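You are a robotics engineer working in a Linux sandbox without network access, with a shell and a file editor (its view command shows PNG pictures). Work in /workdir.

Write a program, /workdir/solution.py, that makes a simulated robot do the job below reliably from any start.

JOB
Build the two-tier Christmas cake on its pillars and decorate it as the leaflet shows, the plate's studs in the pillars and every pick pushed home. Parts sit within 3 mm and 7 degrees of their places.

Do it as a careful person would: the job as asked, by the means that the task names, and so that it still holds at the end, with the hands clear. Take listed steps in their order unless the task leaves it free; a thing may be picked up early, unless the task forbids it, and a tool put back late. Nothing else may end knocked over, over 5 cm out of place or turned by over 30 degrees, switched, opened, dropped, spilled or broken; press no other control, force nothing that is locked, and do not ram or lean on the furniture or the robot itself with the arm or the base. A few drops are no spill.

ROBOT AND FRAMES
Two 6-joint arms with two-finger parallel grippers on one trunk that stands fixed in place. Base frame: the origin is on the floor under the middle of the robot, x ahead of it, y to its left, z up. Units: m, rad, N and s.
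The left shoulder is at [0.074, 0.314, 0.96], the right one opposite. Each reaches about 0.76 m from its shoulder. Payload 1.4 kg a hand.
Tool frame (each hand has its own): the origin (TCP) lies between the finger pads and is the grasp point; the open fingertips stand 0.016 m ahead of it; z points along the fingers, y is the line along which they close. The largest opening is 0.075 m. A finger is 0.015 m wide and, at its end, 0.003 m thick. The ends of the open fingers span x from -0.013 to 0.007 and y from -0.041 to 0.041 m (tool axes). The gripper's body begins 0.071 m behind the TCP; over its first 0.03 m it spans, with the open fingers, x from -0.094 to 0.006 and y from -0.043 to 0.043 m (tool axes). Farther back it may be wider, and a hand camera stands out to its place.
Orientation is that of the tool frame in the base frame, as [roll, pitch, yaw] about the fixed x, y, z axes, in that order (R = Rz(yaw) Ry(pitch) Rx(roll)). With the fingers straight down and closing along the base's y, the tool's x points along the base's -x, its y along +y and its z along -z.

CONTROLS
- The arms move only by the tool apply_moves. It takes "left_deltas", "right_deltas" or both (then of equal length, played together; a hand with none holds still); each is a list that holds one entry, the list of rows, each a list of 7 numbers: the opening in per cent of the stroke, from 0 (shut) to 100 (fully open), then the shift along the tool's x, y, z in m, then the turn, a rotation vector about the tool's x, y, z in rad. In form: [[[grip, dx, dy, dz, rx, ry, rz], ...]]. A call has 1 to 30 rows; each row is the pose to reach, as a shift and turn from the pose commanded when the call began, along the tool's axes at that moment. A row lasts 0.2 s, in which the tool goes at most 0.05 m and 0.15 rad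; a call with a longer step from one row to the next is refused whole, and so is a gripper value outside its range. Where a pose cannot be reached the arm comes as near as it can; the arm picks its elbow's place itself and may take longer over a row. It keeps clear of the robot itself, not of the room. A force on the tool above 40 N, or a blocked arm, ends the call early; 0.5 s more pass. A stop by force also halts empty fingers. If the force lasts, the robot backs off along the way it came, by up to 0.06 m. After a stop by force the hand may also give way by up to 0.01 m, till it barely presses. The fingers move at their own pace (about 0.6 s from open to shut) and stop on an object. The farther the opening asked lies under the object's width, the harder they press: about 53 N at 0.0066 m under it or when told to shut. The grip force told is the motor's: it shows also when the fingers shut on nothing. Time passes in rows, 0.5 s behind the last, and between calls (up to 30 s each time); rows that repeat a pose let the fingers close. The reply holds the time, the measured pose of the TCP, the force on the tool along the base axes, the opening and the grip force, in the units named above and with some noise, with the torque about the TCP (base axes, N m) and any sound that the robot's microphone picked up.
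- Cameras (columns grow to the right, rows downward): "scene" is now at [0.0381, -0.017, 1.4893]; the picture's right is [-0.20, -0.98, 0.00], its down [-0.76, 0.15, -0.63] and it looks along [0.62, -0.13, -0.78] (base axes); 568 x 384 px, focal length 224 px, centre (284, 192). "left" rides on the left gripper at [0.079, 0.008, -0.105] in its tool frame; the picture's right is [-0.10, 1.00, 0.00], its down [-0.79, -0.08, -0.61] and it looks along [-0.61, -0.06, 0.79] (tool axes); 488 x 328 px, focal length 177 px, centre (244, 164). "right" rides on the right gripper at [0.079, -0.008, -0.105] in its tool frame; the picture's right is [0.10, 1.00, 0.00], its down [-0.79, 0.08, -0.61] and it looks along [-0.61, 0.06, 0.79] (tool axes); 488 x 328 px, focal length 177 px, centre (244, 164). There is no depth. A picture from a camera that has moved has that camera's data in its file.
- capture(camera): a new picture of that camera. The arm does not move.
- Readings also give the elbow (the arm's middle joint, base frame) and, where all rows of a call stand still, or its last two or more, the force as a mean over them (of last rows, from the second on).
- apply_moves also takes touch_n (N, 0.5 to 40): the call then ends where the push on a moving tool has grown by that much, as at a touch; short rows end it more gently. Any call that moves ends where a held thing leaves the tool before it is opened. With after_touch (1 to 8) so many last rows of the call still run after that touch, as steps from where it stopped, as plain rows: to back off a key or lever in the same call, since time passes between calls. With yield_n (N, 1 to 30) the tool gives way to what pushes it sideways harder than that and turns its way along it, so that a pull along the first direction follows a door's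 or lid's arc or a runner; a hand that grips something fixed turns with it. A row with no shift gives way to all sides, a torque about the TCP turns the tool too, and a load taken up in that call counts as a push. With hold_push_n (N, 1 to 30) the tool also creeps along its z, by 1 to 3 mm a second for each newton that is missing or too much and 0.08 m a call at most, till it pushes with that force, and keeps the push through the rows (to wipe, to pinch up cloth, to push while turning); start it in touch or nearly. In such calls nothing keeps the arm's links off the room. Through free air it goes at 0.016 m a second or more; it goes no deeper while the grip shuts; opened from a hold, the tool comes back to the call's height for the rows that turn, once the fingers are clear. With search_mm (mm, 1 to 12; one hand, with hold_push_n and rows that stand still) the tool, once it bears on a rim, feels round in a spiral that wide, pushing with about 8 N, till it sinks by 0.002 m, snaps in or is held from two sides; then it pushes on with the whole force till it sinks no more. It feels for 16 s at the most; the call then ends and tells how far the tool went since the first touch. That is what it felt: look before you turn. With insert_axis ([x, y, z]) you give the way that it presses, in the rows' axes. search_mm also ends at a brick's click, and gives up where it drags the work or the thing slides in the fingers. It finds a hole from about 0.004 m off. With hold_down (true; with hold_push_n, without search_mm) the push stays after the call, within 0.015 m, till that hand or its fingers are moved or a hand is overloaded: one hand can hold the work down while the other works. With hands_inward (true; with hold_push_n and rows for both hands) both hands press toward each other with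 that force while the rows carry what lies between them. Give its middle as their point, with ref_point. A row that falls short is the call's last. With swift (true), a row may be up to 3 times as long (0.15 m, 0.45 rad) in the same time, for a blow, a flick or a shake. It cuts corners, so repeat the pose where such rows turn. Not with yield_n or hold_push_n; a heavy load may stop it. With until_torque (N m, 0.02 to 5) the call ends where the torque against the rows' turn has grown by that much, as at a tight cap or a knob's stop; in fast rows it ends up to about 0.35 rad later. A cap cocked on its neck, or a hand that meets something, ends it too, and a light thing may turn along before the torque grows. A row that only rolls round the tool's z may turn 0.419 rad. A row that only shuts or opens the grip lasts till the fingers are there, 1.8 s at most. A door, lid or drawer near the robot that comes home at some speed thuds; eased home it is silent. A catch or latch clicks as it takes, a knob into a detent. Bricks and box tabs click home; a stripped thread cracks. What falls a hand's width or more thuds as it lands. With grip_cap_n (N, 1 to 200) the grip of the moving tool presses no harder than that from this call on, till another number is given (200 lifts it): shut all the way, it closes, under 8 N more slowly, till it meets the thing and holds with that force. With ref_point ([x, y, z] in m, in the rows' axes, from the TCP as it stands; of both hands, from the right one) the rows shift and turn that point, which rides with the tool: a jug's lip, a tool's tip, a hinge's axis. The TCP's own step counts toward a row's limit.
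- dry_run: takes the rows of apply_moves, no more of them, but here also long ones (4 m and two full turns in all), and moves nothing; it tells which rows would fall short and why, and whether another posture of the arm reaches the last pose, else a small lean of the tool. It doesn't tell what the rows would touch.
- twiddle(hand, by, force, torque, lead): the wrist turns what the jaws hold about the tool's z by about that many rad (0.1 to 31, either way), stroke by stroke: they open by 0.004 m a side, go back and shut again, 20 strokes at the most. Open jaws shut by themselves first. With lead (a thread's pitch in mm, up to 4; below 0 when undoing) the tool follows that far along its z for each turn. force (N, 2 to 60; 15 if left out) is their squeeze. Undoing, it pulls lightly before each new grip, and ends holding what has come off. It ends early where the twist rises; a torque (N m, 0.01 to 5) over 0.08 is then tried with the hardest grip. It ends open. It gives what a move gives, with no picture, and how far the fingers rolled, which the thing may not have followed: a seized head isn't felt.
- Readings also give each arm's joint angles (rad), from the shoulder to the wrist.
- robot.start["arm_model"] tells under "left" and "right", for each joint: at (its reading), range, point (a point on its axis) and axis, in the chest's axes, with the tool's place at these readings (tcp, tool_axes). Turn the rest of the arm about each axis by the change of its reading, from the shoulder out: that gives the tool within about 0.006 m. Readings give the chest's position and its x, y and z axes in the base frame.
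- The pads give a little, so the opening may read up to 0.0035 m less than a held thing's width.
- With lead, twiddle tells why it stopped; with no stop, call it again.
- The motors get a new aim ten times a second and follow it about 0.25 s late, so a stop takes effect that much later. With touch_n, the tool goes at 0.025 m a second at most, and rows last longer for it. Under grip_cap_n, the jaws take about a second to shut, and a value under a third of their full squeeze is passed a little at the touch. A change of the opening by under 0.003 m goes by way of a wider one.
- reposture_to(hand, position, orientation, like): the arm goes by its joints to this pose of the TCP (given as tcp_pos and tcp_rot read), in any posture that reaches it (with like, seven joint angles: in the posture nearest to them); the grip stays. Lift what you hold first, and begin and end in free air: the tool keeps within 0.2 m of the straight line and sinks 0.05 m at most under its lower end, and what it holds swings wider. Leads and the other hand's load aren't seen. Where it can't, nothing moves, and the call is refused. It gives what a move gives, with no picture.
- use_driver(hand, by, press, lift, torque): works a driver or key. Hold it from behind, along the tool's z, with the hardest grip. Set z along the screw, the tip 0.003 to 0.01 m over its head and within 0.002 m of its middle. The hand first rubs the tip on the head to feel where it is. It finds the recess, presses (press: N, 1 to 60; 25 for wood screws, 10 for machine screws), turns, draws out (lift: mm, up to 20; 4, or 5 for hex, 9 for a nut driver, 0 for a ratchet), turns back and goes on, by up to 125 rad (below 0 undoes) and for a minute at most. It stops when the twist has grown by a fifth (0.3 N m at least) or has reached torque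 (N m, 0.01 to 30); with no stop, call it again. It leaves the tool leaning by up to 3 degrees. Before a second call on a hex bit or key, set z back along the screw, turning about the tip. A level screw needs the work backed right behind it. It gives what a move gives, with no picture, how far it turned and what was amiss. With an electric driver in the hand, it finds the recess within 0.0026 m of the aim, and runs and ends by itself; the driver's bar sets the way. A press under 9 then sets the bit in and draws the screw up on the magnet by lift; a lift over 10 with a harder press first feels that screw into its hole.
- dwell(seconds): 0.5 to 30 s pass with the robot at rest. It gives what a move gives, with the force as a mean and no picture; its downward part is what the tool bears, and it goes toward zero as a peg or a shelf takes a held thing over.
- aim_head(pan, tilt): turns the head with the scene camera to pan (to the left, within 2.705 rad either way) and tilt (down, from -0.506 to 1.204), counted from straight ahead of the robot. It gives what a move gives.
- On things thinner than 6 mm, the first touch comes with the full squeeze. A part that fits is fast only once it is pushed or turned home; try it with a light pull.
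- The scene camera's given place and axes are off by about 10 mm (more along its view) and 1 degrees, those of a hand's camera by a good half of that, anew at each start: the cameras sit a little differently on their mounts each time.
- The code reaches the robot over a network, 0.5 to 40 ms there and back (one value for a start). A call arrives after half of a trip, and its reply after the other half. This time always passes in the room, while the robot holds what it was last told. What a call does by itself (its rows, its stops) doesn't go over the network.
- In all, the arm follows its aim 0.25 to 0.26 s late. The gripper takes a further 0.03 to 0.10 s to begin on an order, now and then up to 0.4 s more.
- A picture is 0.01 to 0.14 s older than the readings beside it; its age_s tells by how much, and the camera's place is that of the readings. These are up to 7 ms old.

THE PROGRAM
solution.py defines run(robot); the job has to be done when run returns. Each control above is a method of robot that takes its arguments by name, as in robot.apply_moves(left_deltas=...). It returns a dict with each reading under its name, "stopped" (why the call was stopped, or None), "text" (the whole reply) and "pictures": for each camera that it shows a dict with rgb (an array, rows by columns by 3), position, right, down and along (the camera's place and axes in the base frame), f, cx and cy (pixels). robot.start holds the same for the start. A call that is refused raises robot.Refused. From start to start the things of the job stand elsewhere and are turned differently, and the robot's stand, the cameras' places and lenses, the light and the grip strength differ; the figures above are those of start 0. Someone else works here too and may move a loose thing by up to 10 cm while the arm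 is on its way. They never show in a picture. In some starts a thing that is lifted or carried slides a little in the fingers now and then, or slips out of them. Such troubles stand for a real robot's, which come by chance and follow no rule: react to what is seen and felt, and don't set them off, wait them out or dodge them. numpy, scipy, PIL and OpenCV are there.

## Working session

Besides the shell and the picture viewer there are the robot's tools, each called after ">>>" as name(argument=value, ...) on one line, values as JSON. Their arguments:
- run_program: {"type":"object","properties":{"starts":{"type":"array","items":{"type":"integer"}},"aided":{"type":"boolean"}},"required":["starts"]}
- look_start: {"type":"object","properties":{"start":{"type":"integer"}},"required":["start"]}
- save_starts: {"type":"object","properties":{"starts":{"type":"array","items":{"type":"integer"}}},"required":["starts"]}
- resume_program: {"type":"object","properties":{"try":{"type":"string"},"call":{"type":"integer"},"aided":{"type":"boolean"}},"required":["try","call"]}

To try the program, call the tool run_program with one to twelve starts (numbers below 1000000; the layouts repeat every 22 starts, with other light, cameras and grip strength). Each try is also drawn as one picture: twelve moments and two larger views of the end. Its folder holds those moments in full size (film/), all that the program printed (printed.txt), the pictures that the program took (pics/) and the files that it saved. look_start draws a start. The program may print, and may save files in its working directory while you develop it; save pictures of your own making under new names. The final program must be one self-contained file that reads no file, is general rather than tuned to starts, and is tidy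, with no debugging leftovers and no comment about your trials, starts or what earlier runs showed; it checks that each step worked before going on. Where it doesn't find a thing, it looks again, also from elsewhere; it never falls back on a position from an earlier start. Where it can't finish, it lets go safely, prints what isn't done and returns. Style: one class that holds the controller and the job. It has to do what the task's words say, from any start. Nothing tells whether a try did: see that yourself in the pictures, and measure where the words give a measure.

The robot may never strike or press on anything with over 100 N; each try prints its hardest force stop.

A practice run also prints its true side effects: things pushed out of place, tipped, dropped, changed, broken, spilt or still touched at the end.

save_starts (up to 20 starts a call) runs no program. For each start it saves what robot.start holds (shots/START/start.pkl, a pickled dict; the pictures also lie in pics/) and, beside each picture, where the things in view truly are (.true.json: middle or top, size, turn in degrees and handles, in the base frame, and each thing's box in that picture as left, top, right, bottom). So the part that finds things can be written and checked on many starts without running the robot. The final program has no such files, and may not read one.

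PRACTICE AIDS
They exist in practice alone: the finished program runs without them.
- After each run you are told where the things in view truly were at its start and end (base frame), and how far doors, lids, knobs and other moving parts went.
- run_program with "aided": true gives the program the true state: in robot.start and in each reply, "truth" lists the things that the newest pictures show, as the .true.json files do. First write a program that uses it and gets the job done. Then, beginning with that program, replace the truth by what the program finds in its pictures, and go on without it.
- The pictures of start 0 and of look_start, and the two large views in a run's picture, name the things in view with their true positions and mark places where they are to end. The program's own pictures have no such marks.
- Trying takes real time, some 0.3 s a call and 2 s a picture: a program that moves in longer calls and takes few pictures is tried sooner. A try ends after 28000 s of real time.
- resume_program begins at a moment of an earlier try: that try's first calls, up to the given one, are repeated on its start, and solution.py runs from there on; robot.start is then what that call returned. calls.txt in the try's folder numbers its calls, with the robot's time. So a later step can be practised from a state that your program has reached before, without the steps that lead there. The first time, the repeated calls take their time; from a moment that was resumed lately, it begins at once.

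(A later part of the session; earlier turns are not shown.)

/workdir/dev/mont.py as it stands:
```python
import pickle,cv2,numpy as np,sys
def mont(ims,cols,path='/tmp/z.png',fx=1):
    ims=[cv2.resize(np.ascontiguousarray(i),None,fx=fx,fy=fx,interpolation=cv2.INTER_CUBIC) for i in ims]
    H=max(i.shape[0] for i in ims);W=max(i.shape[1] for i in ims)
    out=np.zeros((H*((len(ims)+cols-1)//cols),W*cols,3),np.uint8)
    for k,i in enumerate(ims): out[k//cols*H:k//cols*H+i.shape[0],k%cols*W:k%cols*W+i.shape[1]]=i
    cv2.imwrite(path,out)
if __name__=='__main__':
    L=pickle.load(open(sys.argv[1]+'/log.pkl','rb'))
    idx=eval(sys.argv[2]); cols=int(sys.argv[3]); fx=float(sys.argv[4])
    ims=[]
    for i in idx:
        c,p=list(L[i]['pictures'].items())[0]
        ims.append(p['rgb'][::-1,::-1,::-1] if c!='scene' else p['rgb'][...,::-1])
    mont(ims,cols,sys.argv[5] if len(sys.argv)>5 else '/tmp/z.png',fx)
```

```bash
cd /workdir; cat src/h_small.py; cat dev/harness.py dev/ins.py dev/lg.sh dev/build.py; cat /tmp/t7.py
```

```text
    # ------------------------------------------------------------ the small cake, which is too wide for one hand

    @staticmethod
    def clasp(hand, tilt, gap=0.0):
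        """A hand's pose, in the small cake's frame, with both fingertips against the cake's side."""
        side = SIDE[hand]
        axes = hand_axes(-side * 77 * DEG, tilt)
        return pose([-0.0092, side * (0.04 + gap), CLASP_HEIGHT] - axes @ FINGERTIPS, axes)

    def burden(self, stance, rise=0.0, gaps=(0.0,)):
        """What it costs both hands to stand about the small cake, and up to rise above it."""
        cost = 0.0
        for hand, gap in product(HANDS, gaps):
            if cost < np.inf:
                T = upright(stance.point, stance.yaw) @ self.clasp(hand, stance.tilt, gap)
                cost += self.hardship(hand, T, rise, CLASP, ["small cake"])
        return cost

    def stance(self, point, rise, tilts):
        """The best way for both hands to stand about the small cake at point."""
        best = Record(cost=np.inf)
        for tilt, yaw in sorted(product(tilts, np.arange(-24, 25, 6) * DEG), key=lambda way: way[0] + way[1] ** 2):
            option = Record(point=point, tilt=tilt, yaw=yaw, cost=tilt + yaw ** 2)
            if option.cost < best.cost:
                option.cost += self.burden(option, rise, (0.02, -0.005))
                best = min(best, option, key=lambda stance: stance.cost)
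        return best

    def plan_lift(self):
        """The stance at a place on the table from which the small cake can be lifted."""
        here = self.world("small cake")[:3, 3]
        best = self.stance(here, 0.06, [CLASP_TILT])
        best.cost -= 0.3
        for x, y in product((0.075, 0.1, 0.125), np.arange(-0.29, -0.1, 0.03)):
            point = np.array([self.table_edge + x, y, TABLE_Z])
            way = np.linspace(here, point, 12)[2:] + 0.012 * UP
            if self.gap(way, ("small cake", "table", *HANDS), 0.09) > 0.07:
                option = self.stance(point, 0.06, [CLASP_TILT])
                option.cost += 0.3 * length(point - here)
                best = min(best, option, key=lambda stance: stance.cost)
        if best.cost == np.inf:
            raise Trouble("the hands cannot get round the small cake")
        return best

    def plan_carry(self, start):
        """Stances for the small cake's way from start: level with the plate but beside it, and over the plate."""
        end = self.stance(place(self.world("plate"), 0.029 * UP), 0.03, CLASP_TILT + np.arange(0, 25, 3) * DEG)
        best = Record(cost=np.inf)
        for inward, across, swing, steep in product((0, 0.03, 0.06), (0, 0.04, 0.08, 0.12), (0, -10, 10, -20), (0, 0.5, 1)):
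            if end.cost == np.inf:
                break
            high = Record(point=np.r_[start.point[:2] + (-inward, across), end.point[2]], yaw=start.yaw + swing * DEG,
                          tilt=start.tilt + steep * (end.tilt - start.tilt), cost=inward + across + (swing * DEG) ** 2)
            for (first, second), share in product(((high, end), (high, start)), np.arange(0, 1, 0.15)):
                if high.cost < best.cost:
                    on_way = Record(**{key: (1 - share) * vars(first)[key] + share * vars(second)[key] for key in vars(high)})
                    on_way.point = on_way.point + CARRIED * UP
                    room = self.gap(part_skin("small cake") + on_way.point, ("small cake", "table", *HANDS))
                    high.cost += (self.burden(on_way) + 40 * max(0.016 - room, 0)) / 3 if room > 0.008 else np.inf
            best = min(best, high, key=lambda stance: stance.cost)
        if best.cost == np.inf:
            raise Trouble("the hands cannot take the small cake to its place")
        return best, end

    def drag(self, goal):
        """Hooks the right hand's fingers behind the small cake and draws it over the table."""
        name, hand, arm = "small cake", "right", self.arms["right"]

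        def hook(point, out, up, tilt):
            x, y, _ = self.world(name)[:3, 3] - goal
            yaw = np.arctan2(y, x)
            axes = hand_axes(yaw, tilt)
            return pose(point + polar(0.0415 + out, yaw, 0.059 + up) - axes @ [0.007, 0, -0.012], axes)

        def steepest(point, up):
            for tilt in np.arange(10, 72, 3) * DEG:
                if self.joints_for(hand, hook(point, 0.008, up, tilt), 0.012) is not None:
                    return tilt
            raise Trouble("the small cake is out of reach")

        start = self.world(name)[:3, 3]
        tilt = steepest(start, 0.035)
        self.set_grip(hand, 0.05)
        self.travel(hand, hook(start, -0.04, 0.07, tilt))
        self.see([name], hand)
        start = self.world(name)[:3, 3]
        self.slide(hand, hook(start, 0.008, 0.035, tilt))
        self.slide(hand, hook(start, 0.006, 0, tilt))
        for point in np.linspace(start, goal, int(length(goal - start) / 0.07) + 2)[1:]:
            arm.push = 2 * (goal - start) / length(goal - start) - 2 * ramp(tilt, 35 * DEG, 55 * DEG) * UP
            tilt = max(steepest(point, 0), tilt - 15 * DEG)
            self.say('lag', tilt / DEG, self.slide(hand, hook(point, 0, 0, tilt), learn=0) * 1e3, self.reading['right_force'])
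        arm.push = np.zeros(3)
        self.slide(hand, hook(goal, 0.012, 0.005, tilt))
        self.slide(hand, hook(goal, 0.012, 0.07, tilt))
        self.reset(name, None, pose(goal), spread((12, 12, 0.2), 0.05))
        self.watch(hand, goal)
        self.see([name], hand)
        self.tell('dragged', goal * 1e3, self.truth_of(name))

    def carry(self, stance, height=0.0, gap=0.0, squeeze=0.0, weight=0.0):
        """Moves both hands together to a stance, raised by height."""
        T = upright(stance.point + height * UP, stance.yaw)
        goals = {hand: T @ self.clasp(hand, stance.tilt, gap) for hand in HANDS}
        count = max(len(between(self.world(hand), goal)) for hand, goal in goals.items())
        paths, tips = {}, pose(FINGERTIPS)
        for hand, goal in goals.items():
            self.arms[hand].push = T[:3, :3] @ [0, -SIDE[hand] * squeeze, weight / 2]
            way = between(self.world(hand) @ tips, goal @ tips, count=count)
            paths[hand] = self.track(hand, [step @ inverse(tips) for step in way])
        self.follow(paths, 0.0 if squeeze else 0.7)
        self.say('carry', T[:3, 3] * 1e3, gap * 1e3, squeeze, 'span', self.span() * 1e3, *[((goals[h] - self.world(h))[:3, 3] * 1e3, self.reading[h + '_force']) for h in HANDS])

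    def span(self):
        return length(place(self.world("left") - self.world("right"), FINGERTIPS))

    def cradle(self):
        """The frame midway between the fingertips of both hands, with y along the line that joins them."""
        left, right = self.world("left"), self.world("right")
        across = place(left - right, FINGERTIPS) / self.span()
        up = np.cross((left - right)[:3, 1], across)
        up /= length(up)
        return pose(place(left + right, FINGERTIPS) / 2, np.c_[np.cross(across, up), across, up])

    def fetch(self):
        """Brings the small cake to where both hands can lift it."""
        for _ in range(3):
            stance = self.plan_lift()
            self.tell('plan', stance.point * 1e3, stance.yaw / DEG, stance.cost, self.reading['time'])
            if length(stance.point - self.world("small cake")[:3, 3]) < MM:
                return stance
            self.drag(stance.point)
        raise Trouble("the small cake does not come within reach")

    def see_held(self):
        """Looks at the small cake between the hands; tells how far it has sunk in them."""
        name = "small cake"
        self.things[name].T = inverse(self.world("right")) @ self.cradle() @ self.cradled
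        self.loosen(name, spread(2, (2, 2, 0)))
        self.see([name], *HANDS)
        self.cradled = inverse(self.cradle()) @ self.world(name)
        self.say('held', (self.world('small cake') - self.world('plate'))[:3, 3] * 1e3, rotation_vector(self.world('small cake')) / DEG, to_twist(self.cradled) * [1e3, 1e3, 1e3, 57, 57, 57], 'span', self.span() * 1e3, self.truth_of('small cake'), self.reading['time'])
        return -self.cradled[2, 3] - CLASP_HEIGHT

    def over_peg(self):
        """How far the mouth of the small cake's hole is beside the peg and over its top, in mm."""
        x, y, z = (inverse(self.world("plate")) @ self.cradle() @ self.cradled)[:3, 3] / MM
        return np.hypot(x, y), z - PEG_TOP

    def steer(self, height, step):
        """Brings the small cake to a height over the peg by small shifts of both hands, which keep the squeeze."""
        peg, first = place(self.world("plate"), PEG_TOP * MM * UP), self.over_peg()[1]
        marks = np.linspace(first, height, int(abs(first - height) / step) + 3)
        for mark, next_mark in zip(marks, [*marks[1:], height]):
            cake = self.cradle() @ self.cradled
            miss = np.clip(peg + mark * MM * UP - cake[:3, 3], -4 * MM, 4 * MM)
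            shift = (next_mark - mark) * MM * UP + miss * (0.5, 0.4, 0.3)
            righting = -0.15 * cake[2, 1] * SPAN / 2 * UP
            self.command({hand: [shifted(arm.command, share * (shift + SIDE[hand] * righting)) for share in (0.3, 0.7, 1)]
                          for hand, arm in self.arms.items()})
            self.say('  steer', mark, miss * 1e3, rotation_vector(cake) / DEG, 'span', self.span() * 1e3, *[self.reading[h + '_force'] for h in HANDS])

    def thread(self):
        """Sets the mouth of the small cake's hole on the peg."""
        for _ in range(4):
            for height in (9, 5, 5, 5):
                self.steer(height, 2)
                self.see_held()
                if self.over_peg()[0] < 1.8 and height == 5:
                    break
            for _ in range(2):
                self.steer(-5, 1.5)
                self.see_held()
                beside, over = self.over_peg()
                if over < -3 and beside < 3.5:
                    return
        raise Trouble("the small cake does not find the peg")

    def let_go(self, stance, *whereabouts):
        """Eases the hands apart. The hole under the small cake only takes the peg once the squeeze is off."""
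        for _ in range(6):
            across = self.cradle()[:3, 1]
            self.command({hand: [shifted(arm.command, k * MM * (2 * SIDE[hand] * across - UP)) for k in range(1, 5)]
                          for hand, arm in self.arms.items()})
            self.say('let go', self.span() * 1e3, *[self.reading[h + '_force'] for h in HANDS])
            if self.span() > 0.095:
                break
        vars(self.things["small cake"]).update(solids=MODELS["small cake"], error=MODEL_ERROR)
        self.reset("small cake", *whereabouts)
        self.carry(stance, 0, 0.02)

    def embrace(self, start):
        """Brings the fingertips of both hands against the small cake and squeezes."""
        name = "small cake"
        for hand in HANDS[::-1]:
            self.set_grip(hand, CLASP)
            self.travel(hand, upright(start.point + 0.06 * UP, start.yaw) @ self.clasp(hand, start.tilt, 0.025), False)
            self.see([name], hand)
            start.point = self.world(name)[:3, 3]
        self.carry(start, 0, 0.02)
        self.see([name], *HANDS)
        start.point = self.world(name)[:3, 3]
        self.carry(start, 0, 0.012)
        self.carry(start, 0, 0, SQUEEZE)
        self.reset(name, "right", inverse(self.world("right")) @ upright(start.point, start.yaw), spread(4, (3, 3, 0.5)))
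        vars(self.things[name]).update(vars(SQUEEZED))
        self.cradled = pose((0.0092, 0, -CLASP_HEIGHT))

    def stack(self):
        """Takes the small cake between the fingertips of both hands and sets it on the plate."""
        name, seat = "small cake", pose(PLATE_TOP * MM * UP)
        start = self.fetch()
        high, end = self.plan_carry(start)
        self.tell('high', high.point * 1e3, high.tilt / DEG, high.yaw / DEG, high.cost, 'end', end.tilt / DEG, end.yaw / DEG, end.cost)
        self.embrace(start)
        passed, height = [], CARRIED
        try:
            for stance in (start, high, end):
                passed.append(stance)
                self.carry(stance, height, 0, SQUEEZE, WEIGHT)
                sunk = self.see_held()
                if sunk > 0.016:
                    raise Trouble("the small cake slides in the hands")
                height = CARRIED + max(sunk, 0)
            self.thread()
        except Trouble as trouble:
            self.tell('TROUBLE in hands', trouble)
            for stance in passed[::-1]:
                self.carry(stance, height + 0.005, 0, SQUEEZE, WEIGHT)
            self.carry(start, height - CARRIED, 0, SQUEEZE)
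            self.let_go(start, None, pose(start.point), spread((15, 15, 0.2), 0.05))
            raise
        self.let_go(end, "plate", seat, spread(3, 3))
        self.see([name], *HANDS)
        self.tell('released', to_twist(inverse(seat) @ self.things[name].T) * [1e3, 1e3, 1e3, 57, 57, 57], self.truth_of(name))
        self.confirm(name, "plate", seat)
import os, pickle, time
np.set_printoptions(precision=1, suppress=True, linewidth=200, formatter={'float': lambda x: '%.1f' % x})
TRUE = {'large fruit cake': 'cake', 'separator plate': 'plate', 'small fruit cake': 'small cake', 'pillar block': 'block',
        'cake pillar': 'pillar', 'holly pick': 'holly', 'sugar fir tree': 'tree', 'snowflake topper': 'snowflake'}


class Spy:
    def __init__(s, robot): s.r = robot; s.start = robot.start; s.Refused = robot.Refused; s.calls = 0; s.truth = robot.start.get('truth'); s.log = []
    def __getattr__(s, n):
        def call(**k):
            s.calls += 1
            r = getattr(s.r, n)(**k)
            if 'truth' in r: s.truth = r['truth']
            if r.get('stopped'): open('log.txt', 'a').write('c%d == STOPPED %s\n' % (s.calls, r['stopped']))
            t = r.get('text', '')
            for w in ('sound', 'click', 'thud', 'hear'):
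                if w in t:
                    open('log.txt', 'a').write('c%d == SOUND %s\n' % (s.calls, [l for l in t.splitlines() if w in l])); break
            s.log.append((n, k, r))
            return r
        return call


def draw(b, view, fits={}, k=3):
    im = cv2.resize((255 * (view.image / 255) ** .8)[..., ::-1].astype('u1'), None, fx=k, fy=k, interpolation=cv2.INTER_CUBIC)
    C = inverse(b.world(view.camera))
    for name, t in b.things.items():
        if not t.solids: continue
        others = [(x.solids, C @ b.world(o)) for o, x in b.things.items() if o != name and x.solids]
        l = outline(view, t.solids, C @ b.world(name), others)
        for u in pixels(view, place(C @ b.world(name), l.points)): cv2.circle(im, tuple(((u + .5) * k).astype(int)), 1, (255, 0, 0), -1)
    return im[::-1, ::-1] if view.camera != 'scene camera' else im


class Dev(CakeBuilder):
    verbose = False
    def __init__(s, robot):
        s.shots = 0; s.notes = ''; s.states = []
        super().__init__(Spy(robot))
    def make_view(s, camera, picture):
        s.view = super().make_view(camera, picture); return s.view
    def fit(s, view, name):
        r = super().fit(view, name)
        if r is not None: s.notes += ' %s:%d/%.2f/%.1f' % (name.replace(' ', ''), r.count, r.support, r.surprise)
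        return r
    def observe(s, view, name, support):
        r = super().observe(view, name, support)
        if r is False: s.notes += '!'
        return r
    def picture(s, c):
        v = super().picture(c); v.raw = s.robot.log[-1][2]['pictures'][c]; v.truth = s.robot.truth; v.call = s.robot.calls; s.robot.log = []
        return v
    def record(s, view):
        if not hasattr(view, 'raw') or hasattr(view, 'done'): return
        s.flush(); view.done = True; s.pending = view
        s.states.append((pickle.dumps(({n: (t.parent, t.T, t.rows) for n, t in s.things.items()}, s.covariance, s.arms)), view.camera[:-7], view.raw, view.truth))
    def take_in(s, view):
        s.record(view); return super().take_in(view)
    def locate(s, view, name):
        s.record(view); return super().locate(view, name)
    def flush(s):
        if getattr(s, 'pending', None) is None: return
        open('fits.txt', 'a').write('#%d c%d %s%s\n' % (s.shots, s.pending.call, s.pending.camera[:-7], s.notes))
        s.shots += 1; s.pending = None; s.notes = ''
    def look(s, *cameras):
        r = super().look(*cameras); s.flush(); return r
    def truth_of(s, name):
        T = s.world(name); c = [t for t in s.robot.truth or [] if name.startswith(TRUE.get(t['name'], '?'))]
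        if not c: return 'unseen'
        t = min(c, key=lambda t: length(np.array(t['centre']) - T[:3, 3]))
        P = np.vstack([x.points for x in s.things[name].solids]); mid = (P.max(0) + P.min(0)) / 2
        return 'true %s tilt %s yaw %s | est %s lean %.1f yaw %.0f' % (t['centre'], t['tilt'], t['yaw'], ' '.join('%.4f' % v for v in place(T, mid)), lean_of(T) / DEG, yaw_of(T) / DEG)
    def felt(s, h):
        a = s.arms[h]; return (s.solve(h, a.command, a.joints)[0] - a.joints) * 1e3
    def save(s): pickle.dump(s.states, open('states.pkl', 'wb'))
    def say(s, *a): open('log.txt', 'a').write('#%d c%d ' % (s.shots, s.robot.calls) + ' '.join('%.1f' % x if isinstance(x, float) else str(x) for x in a) + '\n')
    def tell(s, *a): s.say('==', *a)
    def checkpoint(s, tag):
        s.flush(); d = {k: v for k, v in vars(s).items() if k not in ('robot', 'states', 'view', 'pending')}
        pickle.dump((s.robot.calls, d), open('ck_%s.pkl' % tag, 'wb')); s.say('checkpoint', tag)


def resumed(robot, blob):
    import base64, zlib
    calls, d = pickle.loads(zlib.decompress(base64.b85decode(blob)))
    b = Dev.__new__(Dev); vars(b).update(d); b.robot = Spy(robot); b.robot.calls = calls; b.states = []; b.shots = 0
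    for n, t in b.things.items():
        if kind_of(n) in MODELS: t.solids = MODELS[kind_of(n)]
        t.error = MODEL_ERROR
    b.take_reading(robot.start)
    return b
"""one line for each pick and insertion of a run"""
import sys,re,glob
want=sys.argv[2].split(',') if len(sys.argv)>2 else ['']
for f in sorted(glob.glob(f'/workdir/runs/{sys.argv[1]}*/log.txt'),key=lambda f:int(f.split('start')[-1].split('/')[0])):
    cur='';st=f.split('start')[-1].split('/')[0]; show=False
    for l in open(f):
        m=re.search(r'(#\d+) c\d+ == (\S+(?: \d)?) (left|right) tilt (\d+)',l)
        if m:
            if cur and show: print(cur)
            cur=f'{st} {m[1]} {m[2]} {m[3][0]}{m[4]}'; show=any(m[2].startswith(w) for w in want)
        m=re.search(r'in hand (\S+) \[(\S+) (\S+) (\S+)',l)
        if m: cur+=f' w{m[1]}'
        m=re.search(r'tip \[(\S+) (\S+) (\S+)\] lean \[.*?\] \[\S+ \S+ (\S+)\](?: true .*? tilt (\d+))?',l)
        if m and float(m[3])<9: cur+=' %.1f/%.1f'%((float(m[1])**2+float(m[2])**2)**.5,float(m[3]))+(f'({float(m[4]):.0f}N,{m[5]}°)' if float(m[3])<0 else '')
        m=re.search(r'== (\S+(?: \d)?) \[(\S+) (\S+) (\S+) (\S+) (\S+) \S+ (?:true \[.*?, .*?, (.*?)\] tilt (\d+))?',l)
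        if m and m[1] not in('plan','high','dragged'): cur+=f' => {m[2]},{m[3]},{m[4]} {m[5]},{m[6]} z{m[7]} {m[8]}°'
        m=re.search(r'(#\d+).*== TROUBLE (.*?)( [\d.]+)?$',l)
        if m: cur+=f' !!{m[1]} '+m[2].replace('the ','').replace(' where it should be','')[:60]
    if cur and show: print(cur)
#!/bin/bash
# lg.sh run from-call to-call
awk -v a=$2 -v b=$3 '{c=($1 ~ /^#/)?$2:$1; sub("c","",c); if (c+0>=a && c+0<=b) print}' /workdir/runs/$1/log.txt | grep -v checkpoint | sed -e 's/; the commanded pose.*//' -e 's/array(//g' | cut -c1-${4:-200}
import sys,glob
parts=sorted(glob.glob('/workdir/src/[a-z]_*.py'))
s=''.join(open(p).read() for p in parts if not (len(sys.argv)>1 and p.endswith('z_run.py')))
for p in sys.argv[1:]: s+='\n\n'+open(p).read()
open('/workdir/solution.py','w').write(s)
def run(robot):
    b = Dev(robot)
    try:
        b.build()
    except Trouble as e:
        b.tell('GAVE UP', e, b.reading['time'])
    finally:
        b.flush(); b.save()
```

```bash
cd /workdir; python3 dev/ins.py 032 holly,tree | cut -c1-330
```

```text
0 #3 tree l30 w30.2 2.0/4.4 0.5/-4.3(-1N,0°) 0.3/-19.6(6N,0°) => 0.0,-0.2,0.5 0.3,-0.1 z0.843 0°
0 #23 holly 3 r35 w18.8 2.1/-0.7(0N,2°) 1.1/3.8 1.3/-0.2(0N,3°) 1.1/6.9 0.8/-3.0(1N,2°) 0.4/-19.4(1N,3°) => -0.5,0.4,0.1 0.2,0.4 z0.824 0°
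0 #52 holly 2 l35 w18.6 0.4/7.2 0.4/-5.8(1N,2°) 0.8/-19.0(2N,3°) 1.1/-19.4(-0N,2°) => 0.5,-0.1,0.2 -0.6,-0.6 z0.824 0°
0 #72 holly 1 l15 w18.3 4.5/0.1 1.4/6.2 4.8/0.2 !!#89 left hand cannot reach that far !!#89 robot was stopped: stopped in row 27 (left hand): held thing !!#92 holly 1 is not seen !!#95 holly 1 is not seen
1 #3 tree l40 w26.9 0.4/7.0 0.4/-4.6(1N,1°) 0.9/-19.4(2N,0°) => -0.0,0.9,0.7 0.5,-0.3 z0.843 0°
1 #21 holly 3 r40 !!#27 robot was stopped: stopped in row 5 (right hand): held thing
1 #27 holly 3 r40 w18.8 0.6/7.5 1.4/-1.4(2N,2°) 1.0/-4.4(0N,2°) 1.0/-19.6(2N,1°) => 0.0,1.2,0.2 -0.5,1.2 z0.824 0°
1 #54 holly 2 l30 w18.8 0.2/6.7 1.2/-5.0(1N,2°) 0.8/-19.5(1N,2°) => 0.1,-0.5,0.2 -0.8,-0.7 z0.824 0°
1 #72 holly 1 l30 w18.8 2.7/1.6 1.7/3.8 0.8/-1.8(1N,7°) !!#92 holly 1 is not seen
1 #92 holly 1 l27 !!#97 holly 1 is not seen
1 #97 holly 1 l27 !!#102 holly 1 is not seen
1 #102 holly 1 l27 2.2/4.5 3.1/0.8 0.4/5.8 2.1/-4.9(2N,4°) 2.5/-17.0(7N,5°) 3.8/-17.3(8N,4°) !!#131 cake is not seen
3 #3 tree l40 w27.4 3.3/0.2 0.8/0.9 0.6/-1.8(0N,0°) 1.4/-20.0(1N,0°) => -0.7,1.5,0.1 1.0,0.3 z0.843 0°
3 #23 holly 3 r40 !!#25 holly 3 is not seen
3 #25 holly 3 r40 !!#28 holly 3 is not seen
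3 #28 holly 3 r40 !!#31 holly 3 is not seen
3 #31 holly 3 r40 !!#34 holly 3 is not seen
4 #3 tree l35 w27.2 4.2/1.0 1.6/2.1 0.1/-7.7(-1N,1°) 0.2/-18.1(0N,0°) 0.6/-19.5(3N,0°) => -0.3,0.5,0.7 0.3,-0.0 z0.843 0°
4 #25 holly 1 l50 w18.6 0.5/-3.1(1N,1°) 0.9/-19.2(4N,0°) 2.0/-20.0(1N,0°) => -0.0,1.0,0.4 -0.7,-0.8 z0.824 0°
4 #45 holly 2 l25 w18.9 0.7/5.8 0.8/-1.4(1N,4°) 0.4/-19.1(3N,3°) 0.4/-20.0(3N,1°) => -0.1,0.1,0.1 -0.5,0.0 z0.824 0°
4 #65 holly 3 l25 !!#69 fingers have shut to 26 mm on holly 3
4 #69 holly 3 l25 w18.6 4.1/7.9 1.0/-2.1(1N,6°) 8.3/-5.4(6N,21°) !!#92 holly 3 is not seen !!#92 no hand can take holly to its place !!#93 no hand can take holly to its place
5 #3 tree l45 w24.7 1.1/7.8 0.4/-5.3(1N,0°) 0.8/-19.8(2N,0°) => 0.2,0.8,0.4 0.1,-0.0 z0.843 0°
5 #21 holly 3 r40 !!#25 fingers have shut to 27 mm on holly 3
5 #25 holly 3 r40 !!#30 fingers have shut to 28 mm on holly 3
5 #30 holly 2 r50 w18.6 1.1/8.0 0.9/-5.0(1N,3°) 0.1/-19.4(2N,3°) => 0.0,-0.2,0.4 -0.5,0.1 z0.824 0°
5 #50 holly 1 l45 w18.6 0.4/6.8 0.8/-4.9(0N,2°) 0.6/-19.3(2N,1°) => 0.5,0.3,0.3 -1.0,0.2 z0.824 0°
5 #68 holly 3 l30 w18.6 0.6/7.2 0.8/-7.2(-0N,0°) 0.6/-19.3(2N,0°) => 0.5,-0.8,0.5 -0.1,-0.2 z0.824 0°
6 #3 tree l55 w25.6 0.7/5.8 0.2/-5.2(1N,0°) 0.7/-19.8(3N,0°) => -0.1,0.7,0.4 -0.1,-0.1 z0.843 0°
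6 #21 holly 3 r45 w18.7 0.4/7.7 0.8/-3.6(2N,1°) 0.3/-19.5(3N,1°) => 0.2,0.3,0.3 -0.8,0.1 z0.824 0°
6 #39 holly 1 l50 w18.7 0.4/-4.1(0N,0°) 0.1/-19.5(2N,0°) => -0.1,0.3,0.3 -0.6,0.2 z0.824 0°
6 #57 holly 2 l35 !!#61 fingers have shut to 26 mm on holly 2
6 #61 holly 2 l35 !!#66 fingers have shut to 27 mm on holly 2
6 #66 holly 2 l35 !!#71 fingers have shut to 27 mm on holly 2
6 #71 holly 2 l35 w18.9 2.2/8.3 0.3/3.0 0.4/-5.6(1N,3°) 0.3/-19.5(3N,1°) => -0.3,0.0,0.4 -0.9,-0.0 z0.824 0°
8 #3 tree l45 w26.9 0.5/6.6 0.1/-5.1(-0N,0°) 0.4/-19.1(2N,0°) 0.8/-19.5(1N,0°) => 0.3,0.7,0.7 0.6,-0.0 z0.843 0°
8 #24 holly 3 r50 w18.7 1.7/7.7 0.5/-3.8(2N,2°) 0.8/-19.3(1N,2°) => -0.4,0.2,0.5 -0.7,0.3 z0.824 0°
8 #42 holly 1 l40 w18.7 3.5/8.4 1.5/6.1 0.1/-4.5(0N,1°) 0.5/-19.4(1N,1°) => -0.0,0.2,0.4 -0.5,-0.3 z0.824 0°
8 #61 holly 2 l30 w18.7 1.5/6.8 0.1/-5.6(-1N,2°) 0.4/-19.0(3N,2°) 0.2/-20.3(2N,0°) => -0.1,-0.0,0.2 -0.7,-0.3 z0.824 0°
12 #3 tree l50 w26.9 1.4/6.1 0.3/-6.6(1N,1°) 0.1/-19.7(4N,0°) => -0.3,0.4,0.2 0.0,-0.1 z0.843 0°
12 #22 holly 3 r45 w18.8 1.5/6.5 0.7/-3.5(1N,1°) 0.5/-19.3(1N,1°) => 0.5,0.1,0.4 -0.7,-0.0 z0.824 0°
12 #42 holly 1 l55 w18.8 0.4/4.8 0.9/-4.7(0N,1°) 0.1/-19.7(2N,1°) => -0.0,0.6,0.2 -0.8,0.1 z0.824 0°
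12 #60 holly 2 l35 w18.8 3.7/2.3 2.0/0.5 0.5/-6.7(-1N,1°) 0.4/-17.8(0N,0°) 0.9/-19.8(6N,0°) => 0.5,0.5,0.4 0.3,-0.4 z0.824 0°
13 #3 tree l45 w25.5 0.7/7.9 0.5/-5.0(1N,1°) 0.1/-19.7(2N,0°) => -0.2,0.2,0.4 0.2,0.0 z0.843 0°
13 #21 holly 1 l55 w18.5 0.6/8.2 0.8/-3.7(2N,4°) 1.4/-18.9(2N,4°) 1.7/-19.3(1N,4°) => -0.3,-0.2,0.3 -0.6,-0.4 z0.824 0°
13 #41 holly 2 l50 w18.2 2.2/8.4 0.5/8.0 0.4/-3.4(1N,2°) 0.6/-19.2(1N,2°) 1.1/-20.0(2N,1°) => 0.7,-0.6,-0.0 -1.3,0.1 z0.824 0°
13 #61 holly 3 l30 w18.7 2.9/2.4 0.4/3.9 1.7/-1.8(4N,4°) 2.6/3.9 1.3/3.3 1.7/-1.8(4N,4°) 0.6/5.5 0.6/-1.1(1N,4°) !!#99 holly 3 is not seen
13 #99 holly 3 l29 2.2/7.2 1.1/3.2 1.8/-2.4(2N,0°) 0.7/5.5 1.0/-4.1(2N,0°) 1.3/-20.5(1N,0°) => -0.7,0.7,-1.1 -0.1,-0.4 z0.82 0°
14 #3 tree l30 w30.4 1.3/5.8 0.2/-2.2(0N,2°) 0.4/-18.8(2N,2°) 1.1/-19.3(1N,1°) => -0.7,0.7,0.7 1.6,0.6 z0.843 0°
14 #23 holly 3 l45 !!#27 fingers have shut to 26 mm on holly 3
14 #27 holly 3 l45 !!#32 fingers have shut to 26 mm on holly 3
14 #32 holly 3 l40 w18.3 1.0/5.3 2.4/-2.9(1N,3°) 1.9/-20.0(1N,3°) => 0.8,0.5,-0.6 0.3,1.0 z0.824 0°
14 #51 holly 2 l30 !!#55 fingers have shut to 26 mm on holly 2
14 #55 holly 2 l30 w19.1 5.5/-0.8(1N,3°) 2.2/1.2 3.0/0.3 0.7/5.1 0.4/-1.7(3N,4°) 1.6/-1.8(6N,25°) !!#89 holly 2 is not seen
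14 #89 holly 2 l55 !!#94 holly 2 is not seen
14 #94 holly 2 l55 !!#99 holly 2 is not seen
17 #3 tree l50 w27.4 1.9/2.0 0.5/-5.8(1N,0°) 1.1/-19.8(0N,0°) => -0.0,0.9,0.4 0.5,-0.2 z0.843 0°
17 #22 holly 3 r35 !!#26 fingers have shut to 27 mm on holly 3
17 #26 holly 2 r45 w18.9 1.7/4.0 0.4/-6.0(0N,1°) 0.3/-19.8(1N,1°) => 0.5,-0.0,0.5 -1.0,0.3 z0.824 0°
17 #45 holly 1 l50 w18.5 0.9/5.8 0.6/-4.1(2N,1°) 0.6/-19.6(2N,0°) => -0.1,0.4,0.3 -0.6,-0.3 z0.824 0°
17 #63 holly 3 r35 w18.7 1.2/6.7 0.4/-3.1(0N,2°) 0.1/-19.4(2N,2°) => 0.1,0.4,0.4 -0.2,0.9 z0.824 0°
21 #3 tree l50 w26.5 1.7/2.9 0.2/-7.0(0N,0°) 0.2/-18.9(1N,0°) 0.9/-19.9(0N,0°) => -0.6,0.7,0.4 0.3,0.2 z0.843 0°
21 #23 holly 3 r40 w18.7 1.3/4.5 0.7/-3.9(1N,3°) 1.0/-19.8(2N,1°) => 0.0,0.8,0.1 -0.9,-0.1 z0.824 0°
21 #43 holly 2 l50 w19.1 0.1/5.9 0.9/-4.3(2N,2°) 0.6/-19.6(1N,2°) => 0.2,0.1,0.2 -1.0,0.3 z0.824 0°
21 #61 holly 1 l40 w18.7 2.5/4.9 0.2/3.7 1.4/-3.3(-0N,2°) 2.1/-18.6(1N,2°) 1.9/-20.5(0N,1°) => -0.6,-0.3,0.2 0.2,0.1 z0.824 0°
```

```bash
cd /workdir; python3 dev/ins.py 032 pillar,plate,snow | cut -c1-300; cat dev/show.py dev/off.py
```

```text
5 #86 pillar 2 l65 w20.5 1.1/6.4 0.8/-1.9(0N,0°) 2.0/-74.4(3N,1°) => 0.1,0.3,0.6 0.4,0.0 z0.825 0°
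5 #106 pillar 1 l50 w20.5 2.5/5.7 1.4/4.5 1.0/-4.7(2N,0°) 1.2/-72.7(5N,1°) 1.6/-74.2(8N,1°) 0.7/-74.2(10N,1°) => -0.4,-0.0,0.5 -0.4,-0.0 z0.825 0°
5 #130 pillar 3 l45 w20.1 1.1/4.4 1.0/-1.5(0N,0°) 0.7/-73.8(3N,0°) 1.4/-74.0(8N,1°) 0.9/-74.1(8N,1°) 0.7/-74.0(7N,1°) => 1.0,-0.1,1.0 -0.6,-1.0 z0.825 0°
5 #154 plate r35 w11.0 0.4/7.1 2.0/-2.3(0N,1°) 1.0/4.2 1.1/-4.7(-1N,0°) 1.1/-8.6(2N,0°) 1.9/-8.7(5N,0°) 2.0/-8.8(6N,0°) 2.3/-7.3(7N,0°) => 1.3,-0.2,2.0 0.2,0.1 z0.913 0° !!#212 in carry small cake is not seen !!#212 small cake had to be set down again !!#215 small cake cannot be found !!#219 small c
6 #92 pillar 3 r65 w20.6 1.4/6.3 4.2/-0.3(2N,1°) 2.3/6.2 0.8/1.7 1.6/-4.1(2N,0°) 0.7/-74.2(3N,0°) 4.2/-74.5(3N,1°) => -0.5,0.4,0.5 0.2,0.8 z0.825 0°
6 #122 pillar 1 l60 w20.6 1.2/5.8 1.6/-4.2(-1N,0°) 2.0/-73.9(3N,1°) 1.8/-74.3(6N,1°) => 0.1,0.6,1.1 0.2,-0.5 z0.825 0°
6 #142 pillar 2 l50 w20.6 1.4/6.3 0.2/-6.6(-1N,1°) 1.6/-74.0(6N,1°) 1.7/-74.0(6N,1°) 1.3/-74.0(6N,1°) 0.6/-71.7(7N,1°) => -0.2,0.0,1.2 -0.6,0.1 z0.825 0°
6 #166 plate r45 w10.9 1.6/6.2 1.6/-4.5(-2N,0°) 1.6/-8.7(4N,0°) 2.1/-8.7(4N,0°) 2.3/-7.4(3N,0°) 2.2/-1.3(5N,0°) => 1.1,0.2,9.7 -0.0,-0.0 z0.912 0° !!#192 plate is not home
6 #192 plate r50 w11.1 1.9/1.2 0.9/-6.6(-1N,0°) 1.1/-8.8(2N,0°) 1.6/-8.8(3N,0°) 1.9/-8.8(4N,0°) 1.9/-8.8(3N,0°) => 1.5,-0.2,1.6 0.0,-0.1 z0.912 0° => -0.1,-0.1,0.1 -0.4,-0.2 z0.932 0°
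6 #243 snowflake l65 w34.0 1.5/2.5 1.5/-5.4(1N,2°) 1.0/-19.7(2N,1°) => -0.2,0.9,0.4 -0.1,-0.1 z0.975 0°
8 #81 pillar 2 l65 w20.7 1.4/7.5 1.1/-4.1(0N,0°) 1.1/-73.2(4N,1°) 2.3/-73.2(7N,1°) 1.8/-73.3(7N,1°) 1.7/-68.9(2N,1°) => 0.8,0.4,4.1 0.6,-0.7 z0.825 0° !!#105 pillar 2 is not home
8 #105 pillar 2 r50 !!#110 pillar 2 is not seen
8 #110 pillar 2 r50 !!#113 pillar 2 is not seen
8 #113 pillar 2 r50 !!#116 pillar 2 is not seen
12 #82 pillar 3 r70 w20.2 2.7/5.0 0.5/3.2 1.9/0.4 1.8/5.8 0.6/-4.8(0N,0°) 0.9/-74.0(2N,0°) 1.1/-73.2(4N,0°) 1.4/-72.5(3N,0°) 1.4/-73.5(3N,1°) => -0.6,0.2,0.7 0.0,0.5 z0.825 0°
12 #118 pillar 2 l60 w20.2 0.6/6.7 0.4/-6.5(1N,0°) 0.6/-74.2(2N,0°) => -0.9,0.4,0.2 -0.2,0.3 z0.825 0°
12 #136 pillar 1 l50 w20.2 1.2/7.6 0.7/-3.7(0N,0°) 0.9/-74.0(4N,0°) 0.7/-74.3(6N,1°) => -0.0,0.0,0.7 -0.3,-0.3 z0.825 0°
12 #156 plate r45 w10.9 1.3/3.0 0.2/-5.6(-1N,0°) 1.8/-8.9(2N,0°) 2.0/-8.9(3N,0°) 2.0/-9.0(5N,0°) 2.0/-9.0(3N,0°) => 1.8,-0.1,1.6 0.0,0.3 z0.912 0° !!#205 in carry small cake is not seen !!#205 small cake had to be set down again !!#208 small cake cannot be found !!#212 small cake cannot be found !!#
13 #122 pillar 2 l65 w20.4 1.0/4.1 0.9/-2.3(-0N,0°) 1.9/-71.0(6N,1°) 4.0/-71.4(6N,1°) 2.5/-67.1(5N,1°) 1.7/-66.5(9N,1°) => 0.4,1.2,7.6 1.0,-0.1 z0.824 0° !!#146 pillar 2 is not home
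13 #146 pillar 2 r65 w20.2 !!#154 no hand can take pillar to its place !!#154 no hand can take pillar to its place !!#155 no hand can take pillar to its place
17 #81 pillar 3 r65 w20.5 0.3/8.4 1.5/-3.0(1N,0°) 0.6/-74.2(2N,0°) => -0.6,0.1,0.4 -0.2,-0.0 z0.825 0°
17 #99 pillar 1 l60 w20.3 0.9/6.3 1.1/-5.2(1N,0°) 0.5/-74.5(3N,0°) => -0.3,0.1,0.8 -0.1,-0.2 z0.825 0°
17 #117 pillar 2 l50 w20.2 0.8/7.0 0.7/-4.3(1N,0°) 0.6/-73.9(2N,0°) 1.3/-73.8(7N,1°) 1.1/-74.2(7N,1°) => 0.0,0.2,0.5 -0.1,-0.2 z0.825 0°
17 #139 plate r40 w11.0 0.9/4.4 1.8/-2.1(-0N,1°) 1.0/6.8 0.6/-3.3(-3N,0°) 1.7/-8.9(4N,0°) 1.8/-8.9(2N,0°) 2.0/-8.9(6N,0°) 2.1/-8.7(2N,0°) => 1.1,-0.2,1.5 -0.0,0.1 z0.912 0° !!#194 in carry small cake is not seen !!#194 small cake had to be set down again !!#197 small cake cannot be found !!#201 smal
21 #83 pillar 3 r60 w19.9 2.6/4.8 2.3/1.3 0.4/-6.4(-0N,0°) 0.3/-74.3(1N,0°) => -0.3,-0.3,0.4 -0.2,0.0 z0.825 0°
21 #105 pillar 2 l65 w20.3 1.9/4.0 0.6/-7.1(0N,0°) 0.7/-73.9(2N,0°) 0.5/-74.2(4N,1°) => -0.7,1.3,1.1 -2.5,-0.4 z0.825 0°
21 #125 pillar 1 l45 w20.3 0.8/4.5 0.3/-6.2(0N,0°) 0.9/-73.9(2N,0°) 1.0/-72.2(6N,1°) 1.3/-73.1(6N,1°) 1.8/-73.1(8N,1°) => 0.2,0.3,0.8 -0.3,-0.3 z0.825 0°
21 #149 plate r40 w10.9 1.4/3.7 0.9/-5.8(-1N,1°) 1.1/-8.6(1N,1°) 1.4/-9.0(2N,0°) 1.6/-9.0(4N,0°) 1.8/-9.0(2N,0°) => 1.1,-0.8,1.5 0.1,0.2 z0.912 0° !!#187 in carry small cake is not seen !!#187 small cake had to be set down again !!#190 small cake cannot be found !!#194 small cake cannot be found !!#
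"""show.py run 'idx list' cols half [raw]: crops about the hand's TCP"""
exec(open('/workdir/dev/off.py').read())
run=sys.argv[1]; S=pickle.load(open(f'/workdir/runs/{run}/states.pkl','rb')); ims=[]; half=int(sys.argv[4]); mode=sys.argv[5] if len(sys.argv)>5 else 'o'
name=sys.argv[6] if len(sys.argv)>6 else None
for i in eval(sys.argv[2]):
    b,v,t=relook(S,i); print(t[:300])
    o=draw(b,v); raw=cv2.resize((255*(v.image/255)**.8)[...,::-1].astype('u1'),None,fx=3,fy=3,interpolation=cv2.INTER_CUBIC)
    u=np.array([244,164.]) if v.camera!='scene camera' else np.array([284,192.])
    if name: u=pixels(v,(inverse(b.world(v.camera))@b.world(name))[:3,3])
    if v.camera!='scene camera': raw=raw[::-1,::-1]; u=np.array([488,328])-u
    for m in mode:
        im=o if m=='o' else raw
        if half: 
            im=cv2.getRectSubPix(np.ascontiguousarray(im),(half*6,half*6),tuple(map(float,u*3))); im=cv2.resize(im,(380,380),interpolation=cv2.INTER_CUBIC)
        else: im=cv2.resize(im,None,fx=.45,fy=.45,interpolation=cv2.INTER_AREA)
        im=np.ascontiguousarray(im); cv2.putText(im,str(i),(5,20),0,.7,(0,255,255),2); ims.append(im)
mont(ims,int(sys.argv[3]))
import sys,pickle,json,glob,time,os; sys.path.insert(0,'/workdir/dev')
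from mont import mont
for f in sorted(glob.glob('/workdir/src/[a-y]_*.py'))[:3]: exec(compile(open(f).read(),f,'exec'))
exec(compile(''.join(open(f).read() for f in sorted(glob.glob('/workdir/src/[a-y]_*.py'))[3:]),'cls','exec'))
exec(open('/workdir/dev/harness.py').read())
CakeBuilder.notes=""
def fresh(start): return CakeBuilder(Record(start=pickle.load(open(f'/workdir/shots/{start}/start.pkl','rb'))))
def truths(start): return json.load(open(f'/workdir/shots/{start}/pics/000_scene.true.json'))['things']
def restore(run,i,start=None):
    S=pickle.load(open(f'/workdir/runs/{run}/states.pkl','rb')) if isinstance(run,str) else run
    state,c,pic,truth=S[i]; things,cov,arms=pickle.loads(state); b=fresh(0); b.arms=arms; b.covariance=cov
    for n,(p,T,rows) in things.items():
        k=kind_of(n)
        b.things[n]=Record(parent=p,T=T,rows=rows,hand=n[:-4] if n.endswith(' arm') else None,solids=hand_solids(round(arms[n].opening/MM,1)) if n in HANDS else furniture(.33) if n=='table' else SQUEEZED.solids if n=='small cake' and p=='right' else MODELS.get(k,()),error=SQUEEZED.error if n=='small cake' and p=='right' else MODEL_ERROR)
    return b,b.make_view(c,pic),truth
def replay(run,first,last,start=None,show=None):
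    """carries the filter through the pictures of a run (joints from the pictures)"""
    S=pickle.load(open(f'/workdir/runs/{run}/states.pkl','rb')); b,v,t=restore(S,first); b.__class__=Dev; ims=[]
    for i in range(first,last+1):
        arms=pickle.loads(S[i][0])[2]
        for h in HANDS:
            b.note_joints(h,arms[h].joints); b.arms[h].opening=arms[h].opening; b.things[h].solids=hand_solids(round(arms[h].opening/MM,1))
        v=CakeBuilder.make_view(b,S[i][1],S[i][2]); b.notes=''; t0=time.time(); b.take_in(v); print('#%d %s%s %.1fs'%(i,S[i][1],b.notes,time.time()-t0)); ims.append(draw(b,v))
    return b,ims
def relook(S,i):
    b,v,t=restore(S,i); b.__class__=Dev; b.notes=''; b.take_in(v); return b,v,'#%d %s%s'%(i,S[i][1],b.notes)
def layout(start):
    d={}
    for f in glob.glob(f'/workdir/shots/{start}/pics/*.true.json'):
        for t in json.load(open(f))['things']: d[TRUE[t['name']]]=t
    L={n:upright([*d[n]['centre'][:2],TABLE_Z+STANDING[n]*MM],d[n]['yaw']*DEG) for n in STANDING if n in d}
    if 'block' not in L: L['block']=upright([*d['tree']['centre'][:2],TABLE_Z],d['tree']['yaw']*DEG)@pose((.03,.0116,0))
    return L
def ideal(start):
    b=fresh(start); b.furnish(); b.table_edge=.35; b.things['table'].solids=furniture(.33)
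    for n,T in layout(start).items(): b.reset(n,None,T,spread(1,1))
    return b
```

```bash
cd /workdir; cat dev/rerun.py; cat dev/relerr.py; du -sh runs; df -h /workdir | tail -1
```

```text
"""replays the filter over a run's pictures, with the job's events guessed from the recorded states"""
import sys; ARGS=sys.argv[1:]; sys.argv=sys.argv[:1]
exec(open('/workdir/dev/relerr.py').read())
def rerun(run,first=3,kinds=('tree','holly'),verbose=False):
    S=pickle.load(open(f'/workdir/runs/{run}/states.pkl','rb')); b,v,t=restore(S,first); b.__class__=Dev; b.seated={}; out={}; count=0; pend=None
    for i in range(first,len(S)):
        things,_,arms=pickle.loads(S[i][0]); cam=S[i][1]
        if any(a.load and kind_of(a.load) not in kinds for a in arms.values()): break
        for h in HANDS:
            n=b.arms[h].load
            if n and not arms[h].load:
                p=things[n][0]; b.arms[h].load=None
                if p is None or p in HANDS: return out
                b.attach(n,p); b.loosen(n,spread(.7,1.5)); b.loosen(p,YIELDING); pend=(n,i+1)
            b.note_joints(h,arms[h].joints); b.arms[h].opening=arms[h].opening; b.things[h].solids=hand_solids(round(arms[h].opening/MM,1))
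            n=arms[h].load
            if n and not b.arms[h].load:
                b.loosen(n,spread(.7,(1.5,1.5,5))); b.attach(n,h); b.arms[h].load=n; count=0
            elif n and cam==h:
                count+=1; b.slacken(h,1 if count<3 else .3)
                if (inverse(b.world('cake'))@b.world(n))[2,3]<(CAKE_TOP+KINDS[kind_of(n)].pin)*MM and count>2: b.loosen('cake',YIELDING)
        if cam=='scene': continue
        v=CakeBuilder.make_view(b,cam,S[i][2]); b.notes=''; b.take_in(v)
        if verbose: print('#%d %s%s'%(i,cam,b.notes))
        h=OTHER[cam]; n=b.arms[h].load
        if n and 2<=count<=4:
            r=err(b,S[i][3],n,h); tag=n.replace(' ','')+':'; sup=[w[len(tag):] for w in b.notes.split() if w.startswith(tag)]; hs=[w for w in b.notes.split() if w.startswith(h+':')]
            if r: out.setdefault((n,h,'%.0f'%(180-lean_of(arms and b.world(h))/DEG) if count==2 else [k for k in out if k[0]==n][-1][2] if [k for k in out if k[0]==n] else ''),[]).append((*r,(sup[-1] if sup else '')+' '+(hs[-1][len(h)+1:] if hs else '')))
        if pend and i==pend[1]:
            T=inverse(b.world('cake'))@b.world(pend[0]); hole=min([CENTRE_HOLE,*HOLLY_HOLES,*PILLAR_HOLES],key=lambda p:length(p*MM-T[:3,3]))
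            if length(hole*MM-T[:3,3])<4*MM: b.constrain(pend[0],'cake',upright(hole*MM,yaw_of(T)),spread(.5,(.7,.7,20)))
            pend=None
        if i>100: break
    return out
def job(run):
    return run,rerun(run)
if __name__=='__main__' and ARGS:
    import multiprocessing as mp; cv2.setNumThreads(1); E=[]
    for run,out in mp.Pool(2).imap(job,ARGS):
        for k,rows in out.items():
            print(run[4:],*k,' | '.join('%s %d/%.0f %s'%r for r in rows[::2][:2]),flush=True)
            if k[0]!='tree': E.append([*rows[min(2,len(rows)-1)][0],rows[min(2,len(rows)-1)][1]-rows[min(2,len(rows)-1)][2]])
    E=np.array(E); print('mean',E.mean(0),'rms',np.sqrt((E**2).mean(0)),'max',abs(E).max(0))
exec(open('/workdir/dev/off.py').read())
def tru(truth,b,name):
    T=b.world(name); c=[t for t in truth or [] if name.startswith(TRUE.get(t['name'],'?'))]
    return min(c,key=lambda t:length(np.array(t['centre'])-T[:3,3])) if c else None
def err(b,truth,name,hand,carrier='cake'):
    t,c=tru(truth,b,name),tru(truth,b,carrier)
    if not t or not c: return None
    def mid(n): P=np.vstack([x.points for x in b.things[n].solids]); return place(b.world(n),(P.max(0)+P.min(0))/2)
    dy=wrap(c['yaw']*DEG-yaw_of(b.world(carrier)),120*DEG) if carrier=='cake' else 0
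    e=mid(name)-mid(carrier)-rotation(-dy*UP)@(np.array(t['centre'])-c['centre'])
    y=b.world(hand)[:3,1]; f=np.array([y[1],-y[0],0]); f/=length(f)
    return np.array([e@f,e@np.cross(UP,f),e[2]])*1e3,t['tilt'],lean_of(b.world(name))/DEG
if __name__=='__main__' and len(sys.argv)>1:
  for run in sys.argv[1:]:
    S=pickle.load(open(f'/workdir/runs/{run}/states.pkl','rb')); L=open(f'/workdir/runs/{run}/fits.txt').read().splitlines(); done=set()
    for i in range(len(S)-2):
        arms=pickle.loads(S[i][0])[2]; h=S[i][1]
        if h in HANDS and arms[h].load and S[i+1][1]==OTHER[h] and arms[h].load not in done and kind_of(arms[h].load) in('holly','tree'):
            n=arms[h].load; done.add(n); o=[]
            for k in (i,i+2,i+4,i+6):
                if k+1<len(S):
                    b,v,t=restore(S,k); r=err(b,S[min(k,i+5)][3] if k==i else S[k-1][3],n,h) if k==i else None
                    if k>i:
                        arms2=pickle.loads(S[k-1][0])[2]
                        b,v,t=restore(S,k-1); b.take_in(v); r=err(b,t,n,h)
                    tag=n.replace(' ','')+':'; sup=[w[len(tag):] for w in L[k-1].split() if w.startswith(tag)] if k>i else ''
                    if r: o.append('%s %d/%.0f %s'%(*r,sup[-1] if sup else ''))
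            print(run[4:],n,h,'tilt %.0f'%(180-lean_of(b.world(h))/DEG),'#%d'%i,' | '.join(o),flush=True)
3.0G	runs
/dev/vda        252G  4.5G   77G   6% /
```

```bash
cd /workdir; for s in 0 4 5 6 14 17; do awk '/== holly . (left|right) tilt/{p=1; printf "\n%s %s%s %s %s: ", $1,$4,$5,$6,$8} /== (pillar|tree)/{p=0} p&&/at grasp/{printf "%s %s %s | ", $5,$6,$7} p&&/in hand/{printf "=> w%s %s %s %s", $5,$6,$7,$8} p&&/TROUBLE the fingers/{printf " !!%s", $10}' runs/032_start$s/log.txt; done
```

```text
#23 holly3 right 35: [2.5 -1.5 -0.7 | [0.4 0.1 1.0 | => w18.8 [1.4 0.9 -0.3
#52 holly2 left 35: [-0.2 0.6 -1.6 | => w18.6 [1.1 -0.0 -1.5
#72 holly1 left 15: [0.3 1.8 -0.1 | [-0.5 1.1 -0.0 | => w18.3 [0.0 -2.0 -1.0
#25 holly1 left 50: [-0.8 -0.0 0.4 | => w18.6 [0.1 -2.8 -1.0
#45 holly2 left 25: [0.7 0.6 -0.3 | => w18.9 [1.4 0.8 -0.3
#65 holly3 left 25: [0.0 0.6 -1.2 |  !!26
#69 holly3 left 25: [-0.6 0.9 -1.2 | => w18.6 [-1.3 0.7 -1.2
#21 holly3 right 40: [-0.0 1.2 0.9 |  !!27
#25 holly3 right 40: [0.9 0.1 1.0 |  !!28
#30 holly2 right 50: [1.6 0.9 0.1 | [0.5 0.0 1.6 | => w18.6 [-0.1 -2.4 1.6
#50 holly1 left 45: [-0.7 -0.5 -0.7 | => w18.6 [0.1 -1.4 -0.9
#68 holly3 left 30: [1.0 -0.8 -0.9 | => w18.6 [-1.1 0.2 -1.3
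#21 holly3 right 45: [0.9 -0.1 1.1 | => w18.7 [-0.2 -1.9 0.7
#39 holly1 left 50: [-0.9 0.4 -0.6 | => w18.7 [0.3 -1.9 -1.2
#57 holly2 left 35: [0.3 -0.3 -0.6 |  !!26
#61 holly2 left 35: [0.5 -0.0 0.2 |  !!27
#66 holly2 left 35: [0.2 0.6 -0.4 |  !!27
#71 holly2 left 35: [1.3 0.1 -0.4 | => w18.9 [0.7 0.1 -1.3
#23 holly3 left 45: [-0.3 0.5 0.5 |  !!26
#27 holly3 left 45: [-0.3 0.3 0.0 |  !!26
#32 holly3 left 40: [0.3 -0.7 -0.4 | => w18.3 [-2.2 -1.4 -2.2
#51 holly2 left 30: [0.8 -0.0 -0.8 |  !!26
#55 holly2 left 30: [-1.1 -1.0 -1.4 | [0.4 0.7 1.0 | => w19.1 [0.1 -2.2 0.1
#89 holly2 left 55: 
#94 holly2 left 55: 
#22 holly3 right 35: [1.3 0.2 0.5 |  !!27
#26 holly2 right 45: [0.4 0.7 1.1 | => w18.9 [-0.2 -1.2 1.2
#45 holly1 left 50: [-0.9 0.2 0.5 | => w18.5 [-0.0 -2.6 -0.9
#63 holly3 right 35: [1.1 -0.2 0.6 | => w18.7 [1.2 0.6 -1.3
```

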